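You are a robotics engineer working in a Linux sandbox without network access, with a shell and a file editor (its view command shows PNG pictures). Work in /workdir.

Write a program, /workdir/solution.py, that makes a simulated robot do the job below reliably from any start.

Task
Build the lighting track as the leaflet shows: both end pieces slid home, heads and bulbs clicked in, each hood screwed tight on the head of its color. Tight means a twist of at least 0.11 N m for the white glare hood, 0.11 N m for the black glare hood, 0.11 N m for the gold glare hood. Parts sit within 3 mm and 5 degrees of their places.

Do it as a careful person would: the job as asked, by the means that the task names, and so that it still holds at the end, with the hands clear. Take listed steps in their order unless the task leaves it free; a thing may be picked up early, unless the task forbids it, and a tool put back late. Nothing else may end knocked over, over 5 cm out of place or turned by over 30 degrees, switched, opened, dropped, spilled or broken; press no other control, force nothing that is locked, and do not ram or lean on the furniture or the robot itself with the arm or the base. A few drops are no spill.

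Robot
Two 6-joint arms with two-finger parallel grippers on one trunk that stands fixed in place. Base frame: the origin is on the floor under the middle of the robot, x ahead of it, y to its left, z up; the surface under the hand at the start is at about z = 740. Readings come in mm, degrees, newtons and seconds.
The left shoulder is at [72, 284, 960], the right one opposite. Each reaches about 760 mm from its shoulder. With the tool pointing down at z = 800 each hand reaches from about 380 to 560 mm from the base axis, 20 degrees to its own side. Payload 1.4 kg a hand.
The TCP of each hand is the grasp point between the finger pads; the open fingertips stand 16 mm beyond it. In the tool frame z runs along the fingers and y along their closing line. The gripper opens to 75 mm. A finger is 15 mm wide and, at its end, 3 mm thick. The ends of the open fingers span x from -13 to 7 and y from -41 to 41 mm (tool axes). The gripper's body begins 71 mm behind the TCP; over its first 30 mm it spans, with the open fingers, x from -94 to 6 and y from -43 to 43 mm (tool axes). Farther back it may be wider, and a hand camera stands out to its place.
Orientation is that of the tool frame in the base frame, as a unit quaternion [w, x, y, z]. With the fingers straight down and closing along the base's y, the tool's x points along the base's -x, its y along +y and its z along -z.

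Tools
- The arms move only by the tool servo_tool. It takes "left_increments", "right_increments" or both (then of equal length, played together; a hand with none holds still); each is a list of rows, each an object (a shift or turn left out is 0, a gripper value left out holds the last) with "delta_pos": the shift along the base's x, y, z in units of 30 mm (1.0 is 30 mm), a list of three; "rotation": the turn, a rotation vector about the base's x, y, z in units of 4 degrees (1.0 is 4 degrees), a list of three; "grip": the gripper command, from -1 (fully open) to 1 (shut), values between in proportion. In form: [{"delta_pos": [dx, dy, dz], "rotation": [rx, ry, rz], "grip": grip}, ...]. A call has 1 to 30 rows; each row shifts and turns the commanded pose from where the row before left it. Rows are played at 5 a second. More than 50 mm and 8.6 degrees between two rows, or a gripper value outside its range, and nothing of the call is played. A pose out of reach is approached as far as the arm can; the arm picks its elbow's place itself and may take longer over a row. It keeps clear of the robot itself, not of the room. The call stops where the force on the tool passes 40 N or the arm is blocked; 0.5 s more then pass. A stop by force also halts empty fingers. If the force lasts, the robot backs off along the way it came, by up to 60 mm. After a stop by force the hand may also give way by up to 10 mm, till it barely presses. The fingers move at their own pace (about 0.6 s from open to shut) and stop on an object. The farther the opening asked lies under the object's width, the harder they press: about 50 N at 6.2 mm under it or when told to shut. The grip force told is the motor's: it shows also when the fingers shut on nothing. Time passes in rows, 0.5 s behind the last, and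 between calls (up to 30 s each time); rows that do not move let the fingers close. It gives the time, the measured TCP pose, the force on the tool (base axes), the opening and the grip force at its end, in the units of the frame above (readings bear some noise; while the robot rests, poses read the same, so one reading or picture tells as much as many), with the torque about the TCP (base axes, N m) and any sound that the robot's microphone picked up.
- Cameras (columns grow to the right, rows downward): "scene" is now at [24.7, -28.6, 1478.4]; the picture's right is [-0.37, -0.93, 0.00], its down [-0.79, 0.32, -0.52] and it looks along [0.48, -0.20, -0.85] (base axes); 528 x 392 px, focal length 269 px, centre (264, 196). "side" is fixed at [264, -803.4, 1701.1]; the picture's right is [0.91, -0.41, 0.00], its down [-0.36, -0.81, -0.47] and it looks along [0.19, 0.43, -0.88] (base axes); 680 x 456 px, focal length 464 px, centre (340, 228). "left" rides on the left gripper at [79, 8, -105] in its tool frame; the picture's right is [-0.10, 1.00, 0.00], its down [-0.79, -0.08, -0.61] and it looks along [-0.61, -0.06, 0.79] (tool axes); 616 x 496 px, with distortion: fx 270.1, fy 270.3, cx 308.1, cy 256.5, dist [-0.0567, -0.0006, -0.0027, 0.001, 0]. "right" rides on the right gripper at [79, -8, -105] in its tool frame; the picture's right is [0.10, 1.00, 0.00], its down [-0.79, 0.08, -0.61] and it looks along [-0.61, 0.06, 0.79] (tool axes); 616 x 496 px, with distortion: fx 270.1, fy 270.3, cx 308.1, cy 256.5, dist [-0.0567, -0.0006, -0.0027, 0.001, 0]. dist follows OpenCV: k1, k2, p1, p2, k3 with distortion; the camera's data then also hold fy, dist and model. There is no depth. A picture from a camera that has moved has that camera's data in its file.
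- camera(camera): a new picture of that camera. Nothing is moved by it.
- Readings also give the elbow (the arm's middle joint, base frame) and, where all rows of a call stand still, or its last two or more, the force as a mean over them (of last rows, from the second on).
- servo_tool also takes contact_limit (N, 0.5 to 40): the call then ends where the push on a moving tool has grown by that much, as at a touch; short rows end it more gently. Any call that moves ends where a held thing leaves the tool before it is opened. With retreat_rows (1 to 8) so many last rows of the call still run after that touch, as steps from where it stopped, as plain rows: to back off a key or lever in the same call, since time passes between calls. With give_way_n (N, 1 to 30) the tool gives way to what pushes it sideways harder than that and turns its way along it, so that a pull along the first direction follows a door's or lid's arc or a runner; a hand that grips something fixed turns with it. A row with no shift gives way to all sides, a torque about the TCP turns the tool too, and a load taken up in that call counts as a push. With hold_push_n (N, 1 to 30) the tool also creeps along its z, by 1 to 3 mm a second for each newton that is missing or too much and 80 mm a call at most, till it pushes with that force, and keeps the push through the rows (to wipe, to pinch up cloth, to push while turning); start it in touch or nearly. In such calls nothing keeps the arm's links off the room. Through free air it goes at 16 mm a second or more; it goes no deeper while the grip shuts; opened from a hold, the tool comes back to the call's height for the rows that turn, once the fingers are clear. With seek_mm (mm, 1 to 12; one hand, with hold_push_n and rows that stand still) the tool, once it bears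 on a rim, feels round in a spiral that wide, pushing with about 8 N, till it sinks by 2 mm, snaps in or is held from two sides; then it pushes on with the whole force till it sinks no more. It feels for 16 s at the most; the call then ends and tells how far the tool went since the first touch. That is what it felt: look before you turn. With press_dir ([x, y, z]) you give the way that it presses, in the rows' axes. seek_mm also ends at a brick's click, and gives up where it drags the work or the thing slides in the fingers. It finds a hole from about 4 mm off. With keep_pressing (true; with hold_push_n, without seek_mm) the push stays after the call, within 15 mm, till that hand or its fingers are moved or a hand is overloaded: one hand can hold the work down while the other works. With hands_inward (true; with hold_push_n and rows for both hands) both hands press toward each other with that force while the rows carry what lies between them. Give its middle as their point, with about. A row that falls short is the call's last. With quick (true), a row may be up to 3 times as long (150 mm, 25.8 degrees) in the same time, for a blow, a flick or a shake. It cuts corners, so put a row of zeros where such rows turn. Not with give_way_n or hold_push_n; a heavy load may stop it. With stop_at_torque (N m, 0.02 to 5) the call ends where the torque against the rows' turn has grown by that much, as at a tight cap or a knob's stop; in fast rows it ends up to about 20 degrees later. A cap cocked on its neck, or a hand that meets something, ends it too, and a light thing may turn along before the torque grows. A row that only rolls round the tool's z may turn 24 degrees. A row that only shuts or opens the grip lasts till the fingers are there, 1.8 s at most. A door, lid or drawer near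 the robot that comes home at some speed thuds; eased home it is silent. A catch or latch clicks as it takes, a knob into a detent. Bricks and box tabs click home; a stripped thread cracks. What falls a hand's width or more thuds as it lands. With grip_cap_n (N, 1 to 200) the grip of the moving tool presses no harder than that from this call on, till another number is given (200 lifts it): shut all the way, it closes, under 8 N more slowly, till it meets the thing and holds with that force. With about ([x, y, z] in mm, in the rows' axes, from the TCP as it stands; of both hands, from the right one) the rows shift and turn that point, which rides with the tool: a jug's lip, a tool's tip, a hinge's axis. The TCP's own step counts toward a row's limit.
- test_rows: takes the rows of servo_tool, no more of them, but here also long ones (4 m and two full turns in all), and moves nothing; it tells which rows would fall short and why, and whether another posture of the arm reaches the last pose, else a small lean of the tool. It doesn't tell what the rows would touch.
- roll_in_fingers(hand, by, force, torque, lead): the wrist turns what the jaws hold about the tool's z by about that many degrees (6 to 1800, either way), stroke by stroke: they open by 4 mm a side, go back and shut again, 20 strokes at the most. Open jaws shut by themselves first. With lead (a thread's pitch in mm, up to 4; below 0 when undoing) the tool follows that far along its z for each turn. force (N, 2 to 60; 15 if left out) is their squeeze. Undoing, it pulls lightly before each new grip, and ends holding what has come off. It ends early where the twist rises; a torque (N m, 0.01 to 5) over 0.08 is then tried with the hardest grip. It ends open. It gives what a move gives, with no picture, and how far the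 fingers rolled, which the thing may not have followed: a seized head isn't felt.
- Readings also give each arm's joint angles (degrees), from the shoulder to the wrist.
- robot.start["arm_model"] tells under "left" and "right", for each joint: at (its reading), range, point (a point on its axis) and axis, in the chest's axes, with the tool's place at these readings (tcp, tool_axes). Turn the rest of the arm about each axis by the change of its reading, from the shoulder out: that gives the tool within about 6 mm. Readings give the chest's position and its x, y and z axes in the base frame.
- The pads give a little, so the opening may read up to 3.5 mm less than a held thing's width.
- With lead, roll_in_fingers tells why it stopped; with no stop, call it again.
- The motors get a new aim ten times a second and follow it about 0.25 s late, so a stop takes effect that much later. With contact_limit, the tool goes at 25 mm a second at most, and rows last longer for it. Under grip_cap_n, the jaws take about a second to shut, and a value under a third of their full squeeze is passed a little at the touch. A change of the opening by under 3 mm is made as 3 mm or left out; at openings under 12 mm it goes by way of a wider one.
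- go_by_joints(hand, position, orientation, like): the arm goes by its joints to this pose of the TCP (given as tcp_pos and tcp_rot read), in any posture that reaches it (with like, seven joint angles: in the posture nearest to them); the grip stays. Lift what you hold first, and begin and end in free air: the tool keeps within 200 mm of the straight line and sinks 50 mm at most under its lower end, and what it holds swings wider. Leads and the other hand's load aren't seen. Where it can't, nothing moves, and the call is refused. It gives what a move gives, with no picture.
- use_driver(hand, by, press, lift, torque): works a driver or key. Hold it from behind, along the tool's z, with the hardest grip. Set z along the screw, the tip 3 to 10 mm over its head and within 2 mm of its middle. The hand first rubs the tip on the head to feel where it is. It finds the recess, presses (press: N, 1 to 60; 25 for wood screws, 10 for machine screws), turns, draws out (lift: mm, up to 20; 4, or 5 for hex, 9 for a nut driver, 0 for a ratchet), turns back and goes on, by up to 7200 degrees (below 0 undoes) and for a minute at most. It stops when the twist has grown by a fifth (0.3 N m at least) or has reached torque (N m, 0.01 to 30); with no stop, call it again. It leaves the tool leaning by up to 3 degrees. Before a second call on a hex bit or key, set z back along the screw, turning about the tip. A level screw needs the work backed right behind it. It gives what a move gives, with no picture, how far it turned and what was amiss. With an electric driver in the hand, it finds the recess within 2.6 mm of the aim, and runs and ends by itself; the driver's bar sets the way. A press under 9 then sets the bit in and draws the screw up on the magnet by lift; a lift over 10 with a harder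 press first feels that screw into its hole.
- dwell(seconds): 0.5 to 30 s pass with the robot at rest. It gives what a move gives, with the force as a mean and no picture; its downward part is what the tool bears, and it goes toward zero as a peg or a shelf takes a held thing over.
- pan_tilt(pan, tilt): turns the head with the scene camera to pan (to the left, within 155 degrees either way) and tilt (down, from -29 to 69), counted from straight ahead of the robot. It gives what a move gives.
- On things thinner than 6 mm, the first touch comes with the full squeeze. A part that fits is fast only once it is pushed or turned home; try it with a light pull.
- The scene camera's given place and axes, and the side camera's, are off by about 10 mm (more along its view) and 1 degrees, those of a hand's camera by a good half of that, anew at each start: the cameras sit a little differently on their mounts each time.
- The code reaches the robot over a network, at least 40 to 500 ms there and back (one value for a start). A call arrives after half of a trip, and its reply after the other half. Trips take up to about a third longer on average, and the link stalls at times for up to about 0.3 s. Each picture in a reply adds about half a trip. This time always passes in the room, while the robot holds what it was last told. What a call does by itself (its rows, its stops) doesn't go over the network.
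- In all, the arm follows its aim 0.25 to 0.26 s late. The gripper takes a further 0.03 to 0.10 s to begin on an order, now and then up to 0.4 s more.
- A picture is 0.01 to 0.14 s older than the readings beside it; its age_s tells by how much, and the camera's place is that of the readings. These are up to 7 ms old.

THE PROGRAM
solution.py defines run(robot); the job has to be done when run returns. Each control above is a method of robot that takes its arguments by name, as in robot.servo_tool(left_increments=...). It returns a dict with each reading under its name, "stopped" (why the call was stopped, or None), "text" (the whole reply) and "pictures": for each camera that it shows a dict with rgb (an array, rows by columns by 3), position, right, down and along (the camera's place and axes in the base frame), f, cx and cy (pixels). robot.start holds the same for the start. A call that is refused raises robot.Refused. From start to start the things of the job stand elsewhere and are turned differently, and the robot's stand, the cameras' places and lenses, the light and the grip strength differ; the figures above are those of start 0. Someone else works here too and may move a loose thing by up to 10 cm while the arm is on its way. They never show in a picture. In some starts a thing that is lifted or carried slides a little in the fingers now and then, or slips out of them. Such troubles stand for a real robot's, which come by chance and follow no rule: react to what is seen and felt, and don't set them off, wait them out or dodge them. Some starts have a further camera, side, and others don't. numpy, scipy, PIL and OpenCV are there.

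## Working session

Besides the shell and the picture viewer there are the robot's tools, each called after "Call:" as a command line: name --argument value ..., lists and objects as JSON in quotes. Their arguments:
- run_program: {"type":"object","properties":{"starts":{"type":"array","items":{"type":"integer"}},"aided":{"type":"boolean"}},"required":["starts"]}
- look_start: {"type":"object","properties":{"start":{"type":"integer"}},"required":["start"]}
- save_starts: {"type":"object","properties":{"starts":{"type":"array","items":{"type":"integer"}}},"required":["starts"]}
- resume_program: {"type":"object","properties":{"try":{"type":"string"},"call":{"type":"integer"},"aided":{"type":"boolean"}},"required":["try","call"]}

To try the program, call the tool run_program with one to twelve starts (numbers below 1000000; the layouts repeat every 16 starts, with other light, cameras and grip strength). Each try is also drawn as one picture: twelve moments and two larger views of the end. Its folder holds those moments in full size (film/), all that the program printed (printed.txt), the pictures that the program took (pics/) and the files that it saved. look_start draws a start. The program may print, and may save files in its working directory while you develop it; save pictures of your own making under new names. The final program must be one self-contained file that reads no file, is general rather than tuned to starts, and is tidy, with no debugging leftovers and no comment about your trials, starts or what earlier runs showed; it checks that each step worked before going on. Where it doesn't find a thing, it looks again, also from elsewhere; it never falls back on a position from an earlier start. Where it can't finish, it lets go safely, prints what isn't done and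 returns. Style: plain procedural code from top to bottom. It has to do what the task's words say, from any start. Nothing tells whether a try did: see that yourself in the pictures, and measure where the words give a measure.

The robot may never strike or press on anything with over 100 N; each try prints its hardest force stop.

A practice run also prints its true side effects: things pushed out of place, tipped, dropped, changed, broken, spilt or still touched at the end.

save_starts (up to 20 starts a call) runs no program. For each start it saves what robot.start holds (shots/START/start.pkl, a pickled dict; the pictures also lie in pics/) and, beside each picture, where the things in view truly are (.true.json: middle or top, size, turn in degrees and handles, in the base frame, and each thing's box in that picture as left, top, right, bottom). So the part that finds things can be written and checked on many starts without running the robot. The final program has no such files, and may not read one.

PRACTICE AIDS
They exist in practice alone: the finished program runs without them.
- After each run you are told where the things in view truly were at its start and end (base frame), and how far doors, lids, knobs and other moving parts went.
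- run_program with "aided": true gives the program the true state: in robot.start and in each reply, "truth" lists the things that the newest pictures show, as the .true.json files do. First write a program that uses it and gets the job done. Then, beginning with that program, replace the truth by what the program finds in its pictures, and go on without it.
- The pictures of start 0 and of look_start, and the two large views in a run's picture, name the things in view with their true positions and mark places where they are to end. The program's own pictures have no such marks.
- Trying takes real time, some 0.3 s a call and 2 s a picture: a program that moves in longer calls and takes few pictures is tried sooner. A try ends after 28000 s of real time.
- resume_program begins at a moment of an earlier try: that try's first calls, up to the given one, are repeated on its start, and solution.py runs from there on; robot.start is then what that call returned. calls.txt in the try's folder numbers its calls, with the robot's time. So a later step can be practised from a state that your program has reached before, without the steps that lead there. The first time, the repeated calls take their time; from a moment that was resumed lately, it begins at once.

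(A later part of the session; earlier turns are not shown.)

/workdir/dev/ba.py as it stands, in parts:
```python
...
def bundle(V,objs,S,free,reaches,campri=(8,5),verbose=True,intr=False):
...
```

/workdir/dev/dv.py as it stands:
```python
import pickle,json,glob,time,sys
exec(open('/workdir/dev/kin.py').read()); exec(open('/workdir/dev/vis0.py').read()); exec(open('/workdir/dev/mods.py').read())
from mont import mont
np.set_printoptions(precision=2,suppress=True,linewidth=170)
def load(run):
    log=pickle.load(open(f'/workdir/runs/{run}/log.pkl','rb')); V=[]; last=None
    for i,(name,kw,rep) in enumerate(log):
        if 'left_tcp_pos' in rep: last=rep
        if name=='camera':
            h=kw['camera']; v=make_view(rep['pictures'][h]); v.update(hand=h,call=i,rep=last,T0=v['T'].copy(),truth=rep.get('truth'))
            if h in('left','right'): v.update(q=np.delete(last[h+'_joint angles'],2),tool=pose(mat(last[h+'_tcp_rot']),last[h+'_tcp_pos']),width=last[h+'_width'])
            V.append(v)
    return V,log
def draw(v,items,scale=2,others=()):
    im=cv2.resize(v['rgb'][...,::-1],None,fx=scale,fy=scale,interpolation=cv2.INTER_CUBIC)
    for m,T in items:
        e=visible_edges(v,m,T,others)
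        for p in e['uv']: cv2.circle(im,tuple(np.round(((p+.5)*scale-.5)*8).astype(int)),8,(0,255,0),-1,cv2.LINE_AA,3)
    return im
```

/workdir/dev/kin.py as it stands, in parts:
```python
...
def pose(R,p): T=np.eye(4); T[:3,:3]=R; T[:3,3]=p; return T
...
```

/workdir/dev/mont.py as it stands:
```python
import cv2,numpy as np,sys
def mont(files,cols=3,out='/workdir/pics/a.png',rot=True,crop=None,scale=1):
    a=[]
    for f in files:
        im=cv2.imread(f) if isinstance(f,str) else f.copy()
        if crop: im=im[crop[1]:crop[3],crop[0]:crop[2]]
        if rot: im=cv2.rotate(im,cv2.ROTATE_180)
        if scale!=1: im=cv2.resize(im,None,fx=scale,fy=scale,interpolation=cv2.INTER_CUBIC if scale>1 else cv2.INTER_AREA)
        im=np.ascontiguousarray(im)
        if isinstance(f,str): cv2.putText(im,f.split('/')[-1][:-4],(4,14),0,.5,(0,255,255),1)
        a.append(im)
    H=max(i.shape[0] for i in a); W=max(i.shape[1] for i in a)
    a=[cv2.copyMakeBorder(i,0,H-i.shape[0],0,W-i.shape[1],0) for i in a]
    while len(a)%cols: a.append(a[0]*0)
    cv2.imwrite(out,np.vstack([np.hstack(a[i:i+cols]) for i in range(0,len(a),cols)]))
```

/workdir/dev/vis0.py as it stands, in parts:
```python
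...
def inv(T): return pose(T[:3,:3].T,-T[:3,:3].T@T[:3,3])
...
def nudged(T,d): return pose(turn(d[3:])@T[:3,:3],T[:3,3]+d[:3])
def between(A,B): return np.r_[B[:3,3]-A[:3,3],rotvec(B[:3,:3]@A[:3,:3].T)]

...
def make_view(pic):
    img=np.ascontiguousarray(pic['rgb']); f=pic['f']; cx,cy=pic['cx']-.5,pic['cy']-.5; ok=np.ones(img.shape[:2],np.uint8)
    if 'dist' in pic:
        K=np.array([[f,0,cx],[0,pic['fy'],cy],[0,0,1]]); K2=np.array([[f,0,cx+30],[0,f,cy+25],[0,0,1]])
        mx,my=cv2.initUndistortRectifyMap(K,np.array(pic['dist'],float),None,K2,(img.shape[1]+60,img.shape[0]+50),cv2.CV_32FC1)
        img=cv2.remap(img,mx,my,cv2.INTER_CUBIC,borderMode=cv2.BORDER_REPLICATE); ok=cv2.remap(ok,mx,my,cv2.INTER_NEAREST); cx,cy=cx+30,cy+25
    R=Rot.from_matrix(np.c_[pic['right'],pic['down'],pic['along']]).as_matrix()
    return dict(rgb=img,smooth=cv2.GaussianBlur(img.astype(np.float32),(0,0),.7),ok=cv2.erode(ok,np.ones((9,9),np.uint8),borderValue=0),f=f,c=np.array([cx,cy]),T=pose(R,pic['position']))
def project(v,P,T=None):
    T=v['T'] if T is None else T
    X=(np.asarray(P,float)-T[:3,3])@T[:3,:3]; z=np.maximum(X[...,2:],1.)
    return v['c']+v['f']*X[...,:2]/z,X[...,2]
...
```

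View /workdir/pics/a.png

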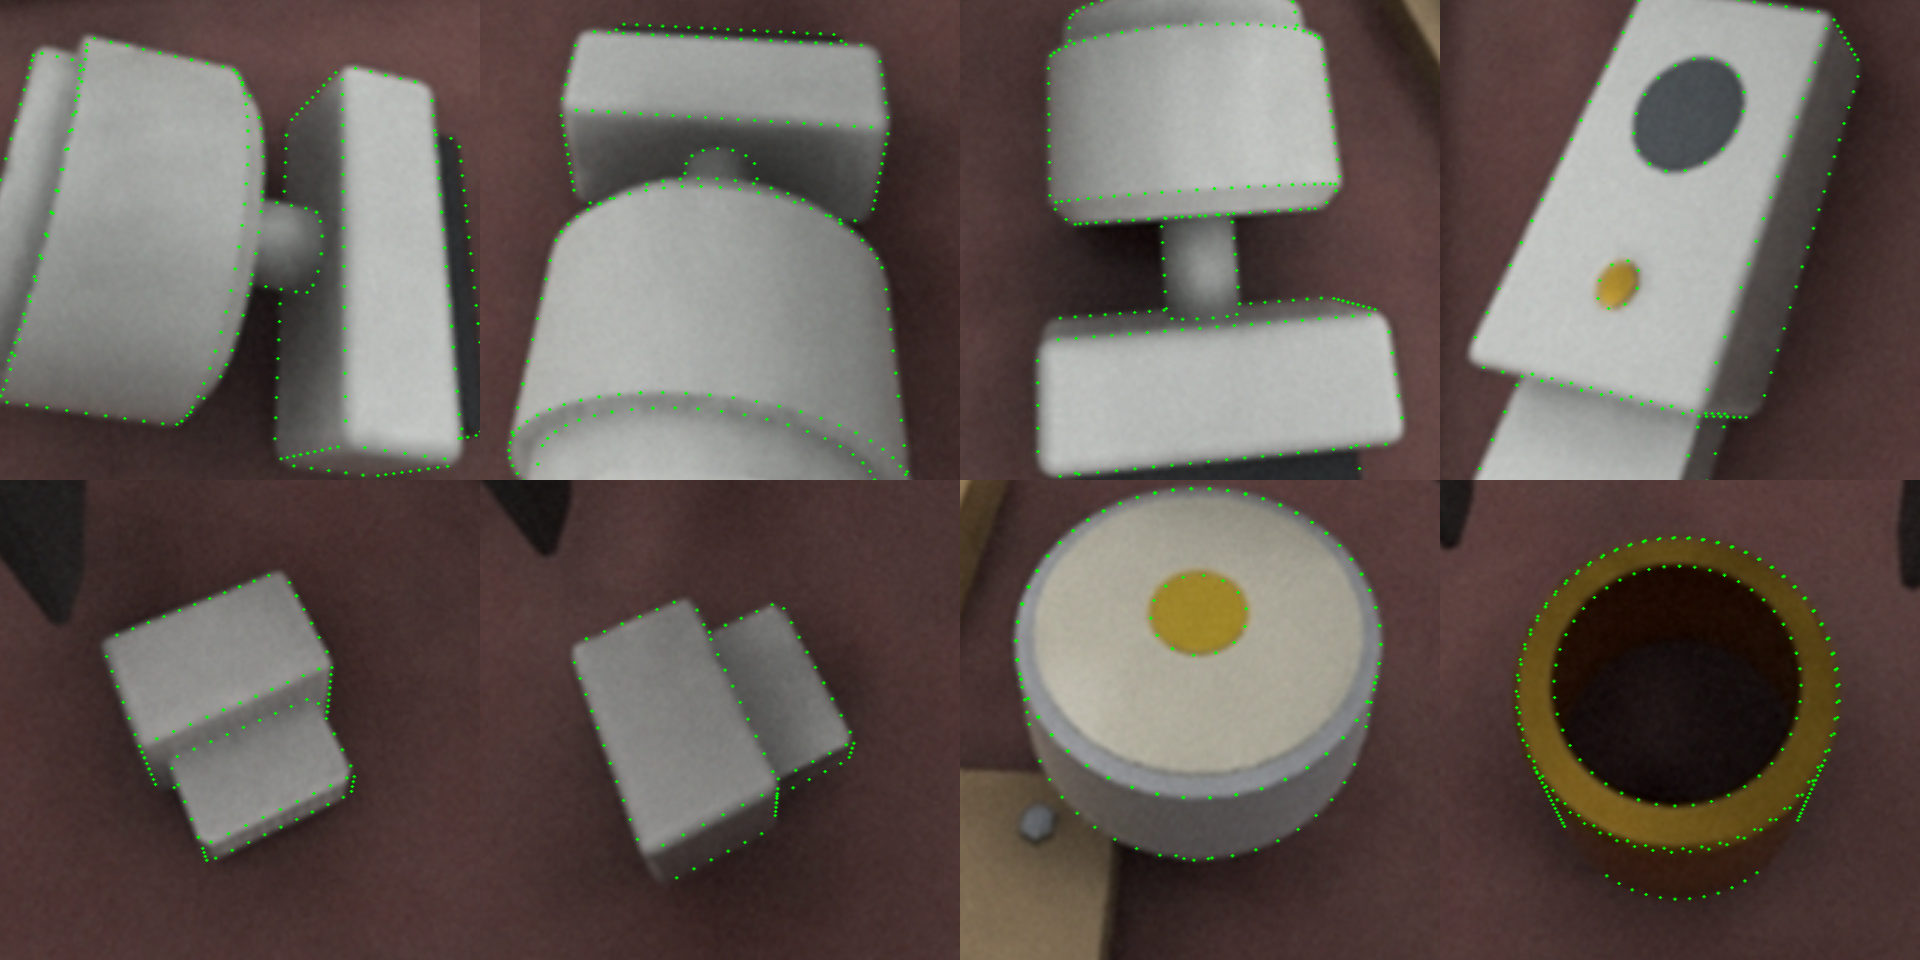

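```bash
cd /workdir/dev; cat > sh2.py <<'E'
exec(open('/workdir/dev/ba.py').read())
A,objs,S=pickle.load(open('/tmp/sh1.pkl','rb')); S.update(inR=22,colR=25,faceR=22.5)
objs=[o for o in objs if o['kind']!='feed']
bundle(A,objs,S,['inR','colR','faceR','rim0','b1','baseR','coneR','cup1'],[2,1.5,1.5],campri=(.3,.1)); print({k:round(float(S[k]),1) for k in ['inR','colR','faceR','rim0','b1','baseR','coneR','cup1']})
M={k:MK[k](S) for k in MK}; ims=[]; C=[]
for v in A:
    for o in objs:
        uv,z=project(v,o['T'][:3,3][None]); 
        if not (60<uv[0,0]<610 and 70<uv[0,1]<260 and z[0]>50): continue
        ray=v['T'][:3,3]-o['T'][:3,3]; d=np.linalg.norm(ray); c=ray@o['T'][:3,2]/d
        if o['kind']=='head' and c>.75: C.append((0,d,v,o))
        if o['kind']=='bulb' and c<.62: C.append((1,d,v,o))
for k in (0,1):
  for _,d,v,o in sorted([c for c in C if c[0]==k],key=lambda c:c[1])[:4]:
    sc=int(d/30); v2=dict(v); v2['rgb']=(255*(v['rgb']/255)**.7).astype(np.uint8); im=draw(v2,[(M[o['kind']],o['T'])],sc); c=(project(v,o['T'][:3,3])[0]*sc).astype(int); ims.append(im[max(0,c[1]-220):c[1]+220,max(0,c[0]-220):c[0]+220] if k else cv2.resize(im[max(0,c[1]-400):c[1]+400,max(0,c[0]-400):c[0]+400],(440,440)))
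mont(ims,cols=4)
V,log=load('005_start3')
v=[v for v in V if v['hand']=='left']
ims=[]
for w in (v[22],v[24]):
    im=(255*(w['rgb'][...,::-1]/255.)**.5).astype(np.uint8)[235:445,110:600]; im=cv2.resize(im,None,fx=3.6,fy=3.6,interpolation=cv2.INTER_CUBIC); ims.append(im); print(w['width'])
mont(ims,cols=1,rot=False,out='/workdir/pics/b.png')
E
python3 sh2.py
```

```text
{'cap': 0.27, 'head': 0.27, 'bulb': 0.24, 'bulb block': 0.19, 'head block': 0.2, 'track': 0.18, 'hood': 0.3}
{'inR': 22.8, 'colR': 24.9, 'faceR': 22.5, 'rim0': 36.1, 'b1': 14.1, 'baseR': 9.1, 'coneR': 9.6, 'cup1': 80.6}
75.0
37.9
```

View /workdir/pics/a.png

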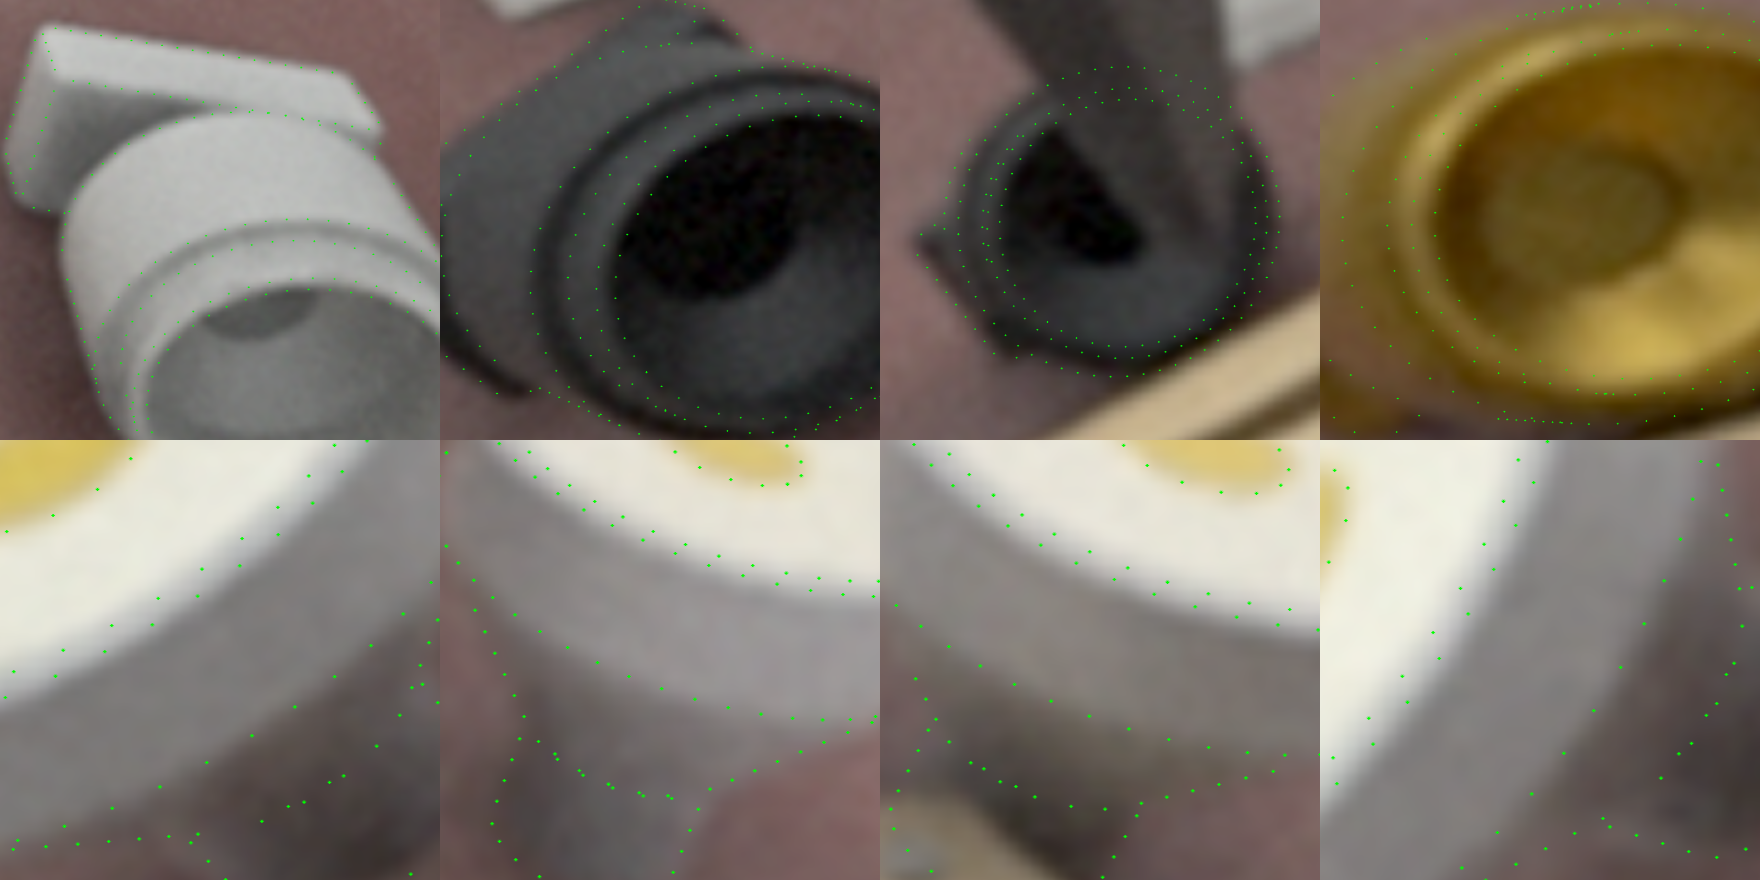

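View /workdir/pics/b.png

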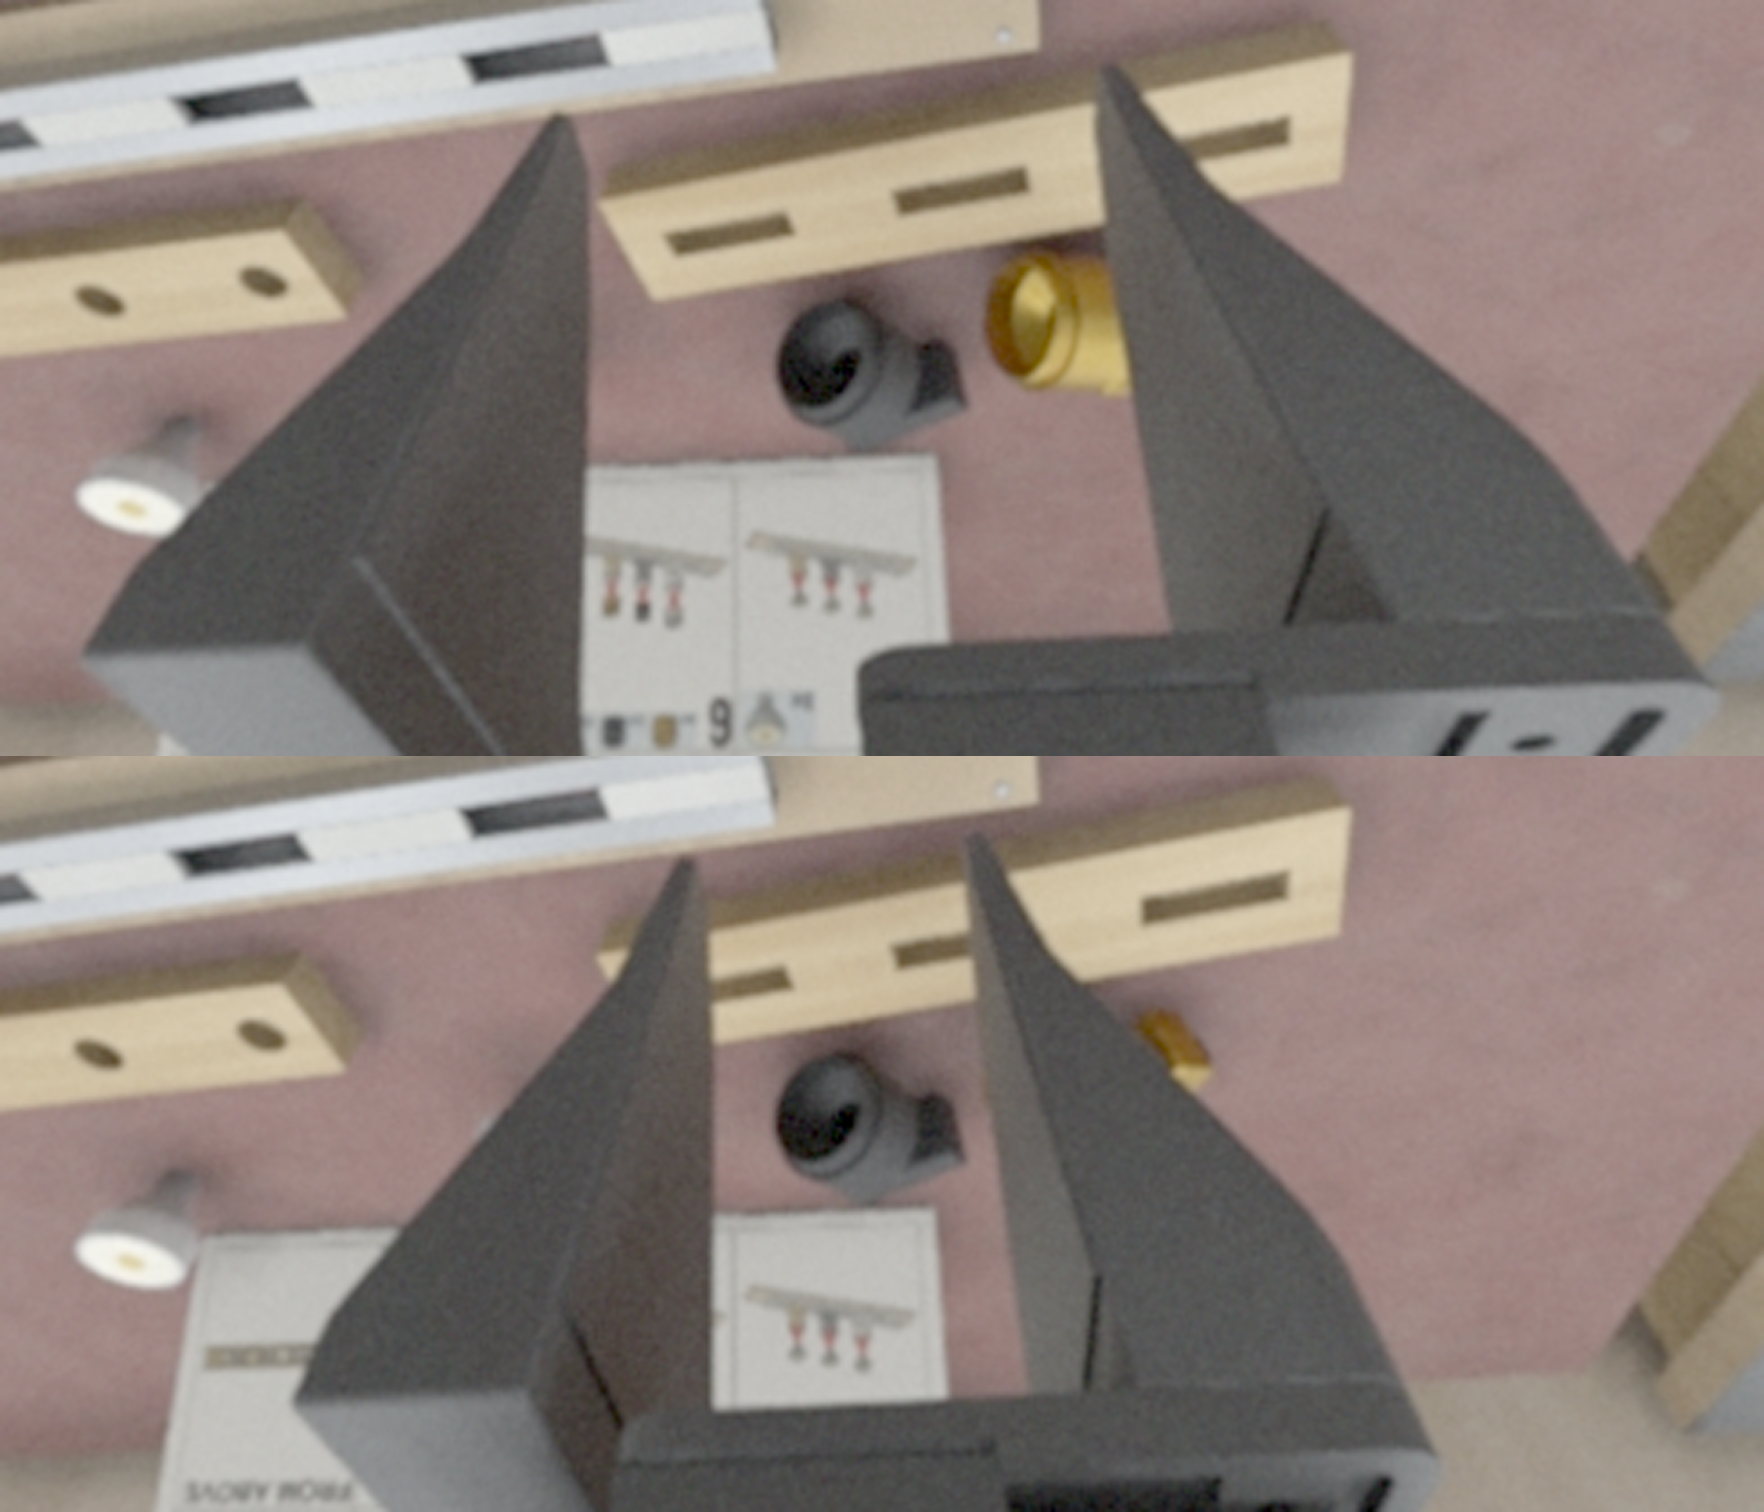

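```bash
cd /workdir/dev; python3 - <<'E'
s=open('mods.py').read()
s+="S.update({'tgL': 49.9, 'tgW': 11.7, 'tgH': 10.5, 'adW': 32.2, 'adH': 20.4, 'stR': 7.0, 'cup0': 48.4, 'chR': 24.8, 'chH': 4.0, 'cup1': 80.6, 'colR': 24.9, 'inR': 22.8, 'fT': 15.8, 'fTW': 28.5, 'fz0': 4.7, 'fz1': 15.6, 'd1x': -16.1, 'd1r': 8.9, 'd2x': 8.1, 'd2r': 3.0, 'cT': 15.9, 'baseR': 9.1, 'b1': 14.2, 'coneR': 9.5, 'rimR0': 25.0, 'rim0': 36.1, 'faceR': 22.5, 'dotR': 6.9, 'hoodIn': 22.2, 'hoodCh': 0.4})\n"
open('mods.py','w').write(s)
E
cat > fg.py <<'E'
exec(open('/workdir/dev/dv.py').read())
from scipy.optimize import least_squares
MOUNT={h:pose(Rot.from_matrix(np.array([[-.0975*s,-.7885,-.6073],[.9952,-.0772*s,-.0595*s],[0,-.6102,.7922]])).as_matrix(),[78.9,8*s,-104.5]) for h,s in (('left',1),('right',-1))}
V=[]
for run in ['005_start3','005_start6','005_start19']:
    W,log=load(run)
    for h in MOUNT:
        for v in [v for v in W if v['hand']==h][22:27]: v['grp']=(run,h); V.append(v)
allM={h:[inv(v['tool'])@v['T0'] for v in W if v['hand']==h] for h in MOUNT}
for h in MOUNT: print(h,np.mean([between(MOUNT[h],m) for m in allM[h]],0))
for s in range(16):
    if s in(3,6): continue
    d=pickle.load(open(f'/workdir/shots/{s}/start.pkl','rb'))
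    for h in MOUNT: v=make_view(d['pictures'][h]); v.update(hand=h,grp=(s,h),width=75.); V.append(v)
for v in V: v['T']=MOUNT[v['hand']].copy()
v=V[0]; v['T']=nudged(v['T'],np.array([1.8,-.7,2,.5,.15,.16]))
obs={'tip':[(560,113),(1105,63),(688,103),(975,77)],'k1':[(455,248),(1212,185),(615,240),(1062,212)],'k2':[(128,578),(1548,457),(330,562),(1335,490)],'base':[(86,655),(1665,610),(297,640),(1400,622)],'inb':[(305,647),(1395,618),(530,632),(1135,632)],'step':[(358,560),(1328,510),(572,565),(1098,520)]}
for k,o in obs.items():
    uv=(np.array(o)+.5)/3.6-.5+[110,235]; w=np.array([-75,75,-37.9,37.9])/2
    f=lambda p:(project(v,np.c_[[p[0]]*4,w+np.sign(w)*p[1],[p[2]]*4])[0]-uv).ravel()
    r=least_squares(f,[0,5,-20]); print(k,r.x,abs(r.fun).max())
for o,w in [([(583,180),(590,300),(583,560),(582,750)],-37.5),([(1096,110),(1112,290),(1170,630)],37.5)]:
    for p in o:
        uv=(np.array(p)+.5)/3.6-.5+[110,235]; r=v['T'][:3,:3]@np.r_[(uv-v['c'])/v['f'],1]; print(v['T'][:3,3]+r*(w-v['T'][1,3])/r[1],end=' ')
    print()
pickle.dump((V,MOUNT),open('/tmp/fg.pkl','wb'))
E
python3 fg.py
```

```text
left [ 0.43 -0.21  0.35 -0.02 -0.13 -0.05]
right [ 0.13  0.37  0.18 -0.05 -0.15 -0.03]
tip [ 5.98  1.36 13.4 ] 1.0803629471197667
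k1 [  5.52   7.7  -14.77] 2.5554507377716504
k2 [ 10.45  20.93 -57.54] 8.852705710464193
base [  5.56  24.46 -64.28] 4.3869186661971185
inb [  7.17   4.42 -65.05] 3.7614873568114717
step [  6.54   3.33 -56.75] 3.692673773542367
[ -4.11 -37.5    9.81] [-17.57 -37.5   -1.6 ] [-37.44 -37.5  -30.96] [-51.67 -37.5  -49.  ] 
[-0.66 37.5  12.7 ] [-19.93  37.5   -4.09] [-40.23  37.5  -42.28] 
```

```bash
cd /workdir; ls; ls dev runs; wc -l dev/*.py
```

```text
dev
pics
runs
shots
solution.py
start0
dev:
ba.py
dv.py
e1.py
em.py
em1.py
em2.py
em3.py
em4.py
ex.py
fg.py
k0.py
kin.py
mods.py
mont.py
plot.py
sh1.py
sh2.py
vis0.py

runs:
002_start3
003_start3
004_start3
005_start19
005_start3
005_start6
006_start3
   88 dev/ba.py
   19 dev/dv.py
   16 dev/e1.py
   26 dev/em.py
   19 dev/em1.py
   14 dev/em2.py
   29 dev/em3.py
    8 dev/em4.py
   37 dev/ex.py
   26 dev/fg.py
   16 dev/k0.py
   27 dev/kin.py
   30 dev/mods.py
   15 dev/mont.py
   16 dev/plot.py
   33 dev/sh1.py
   22 dev/sh2.py
  116 dev/vis0.py
  557 total
```

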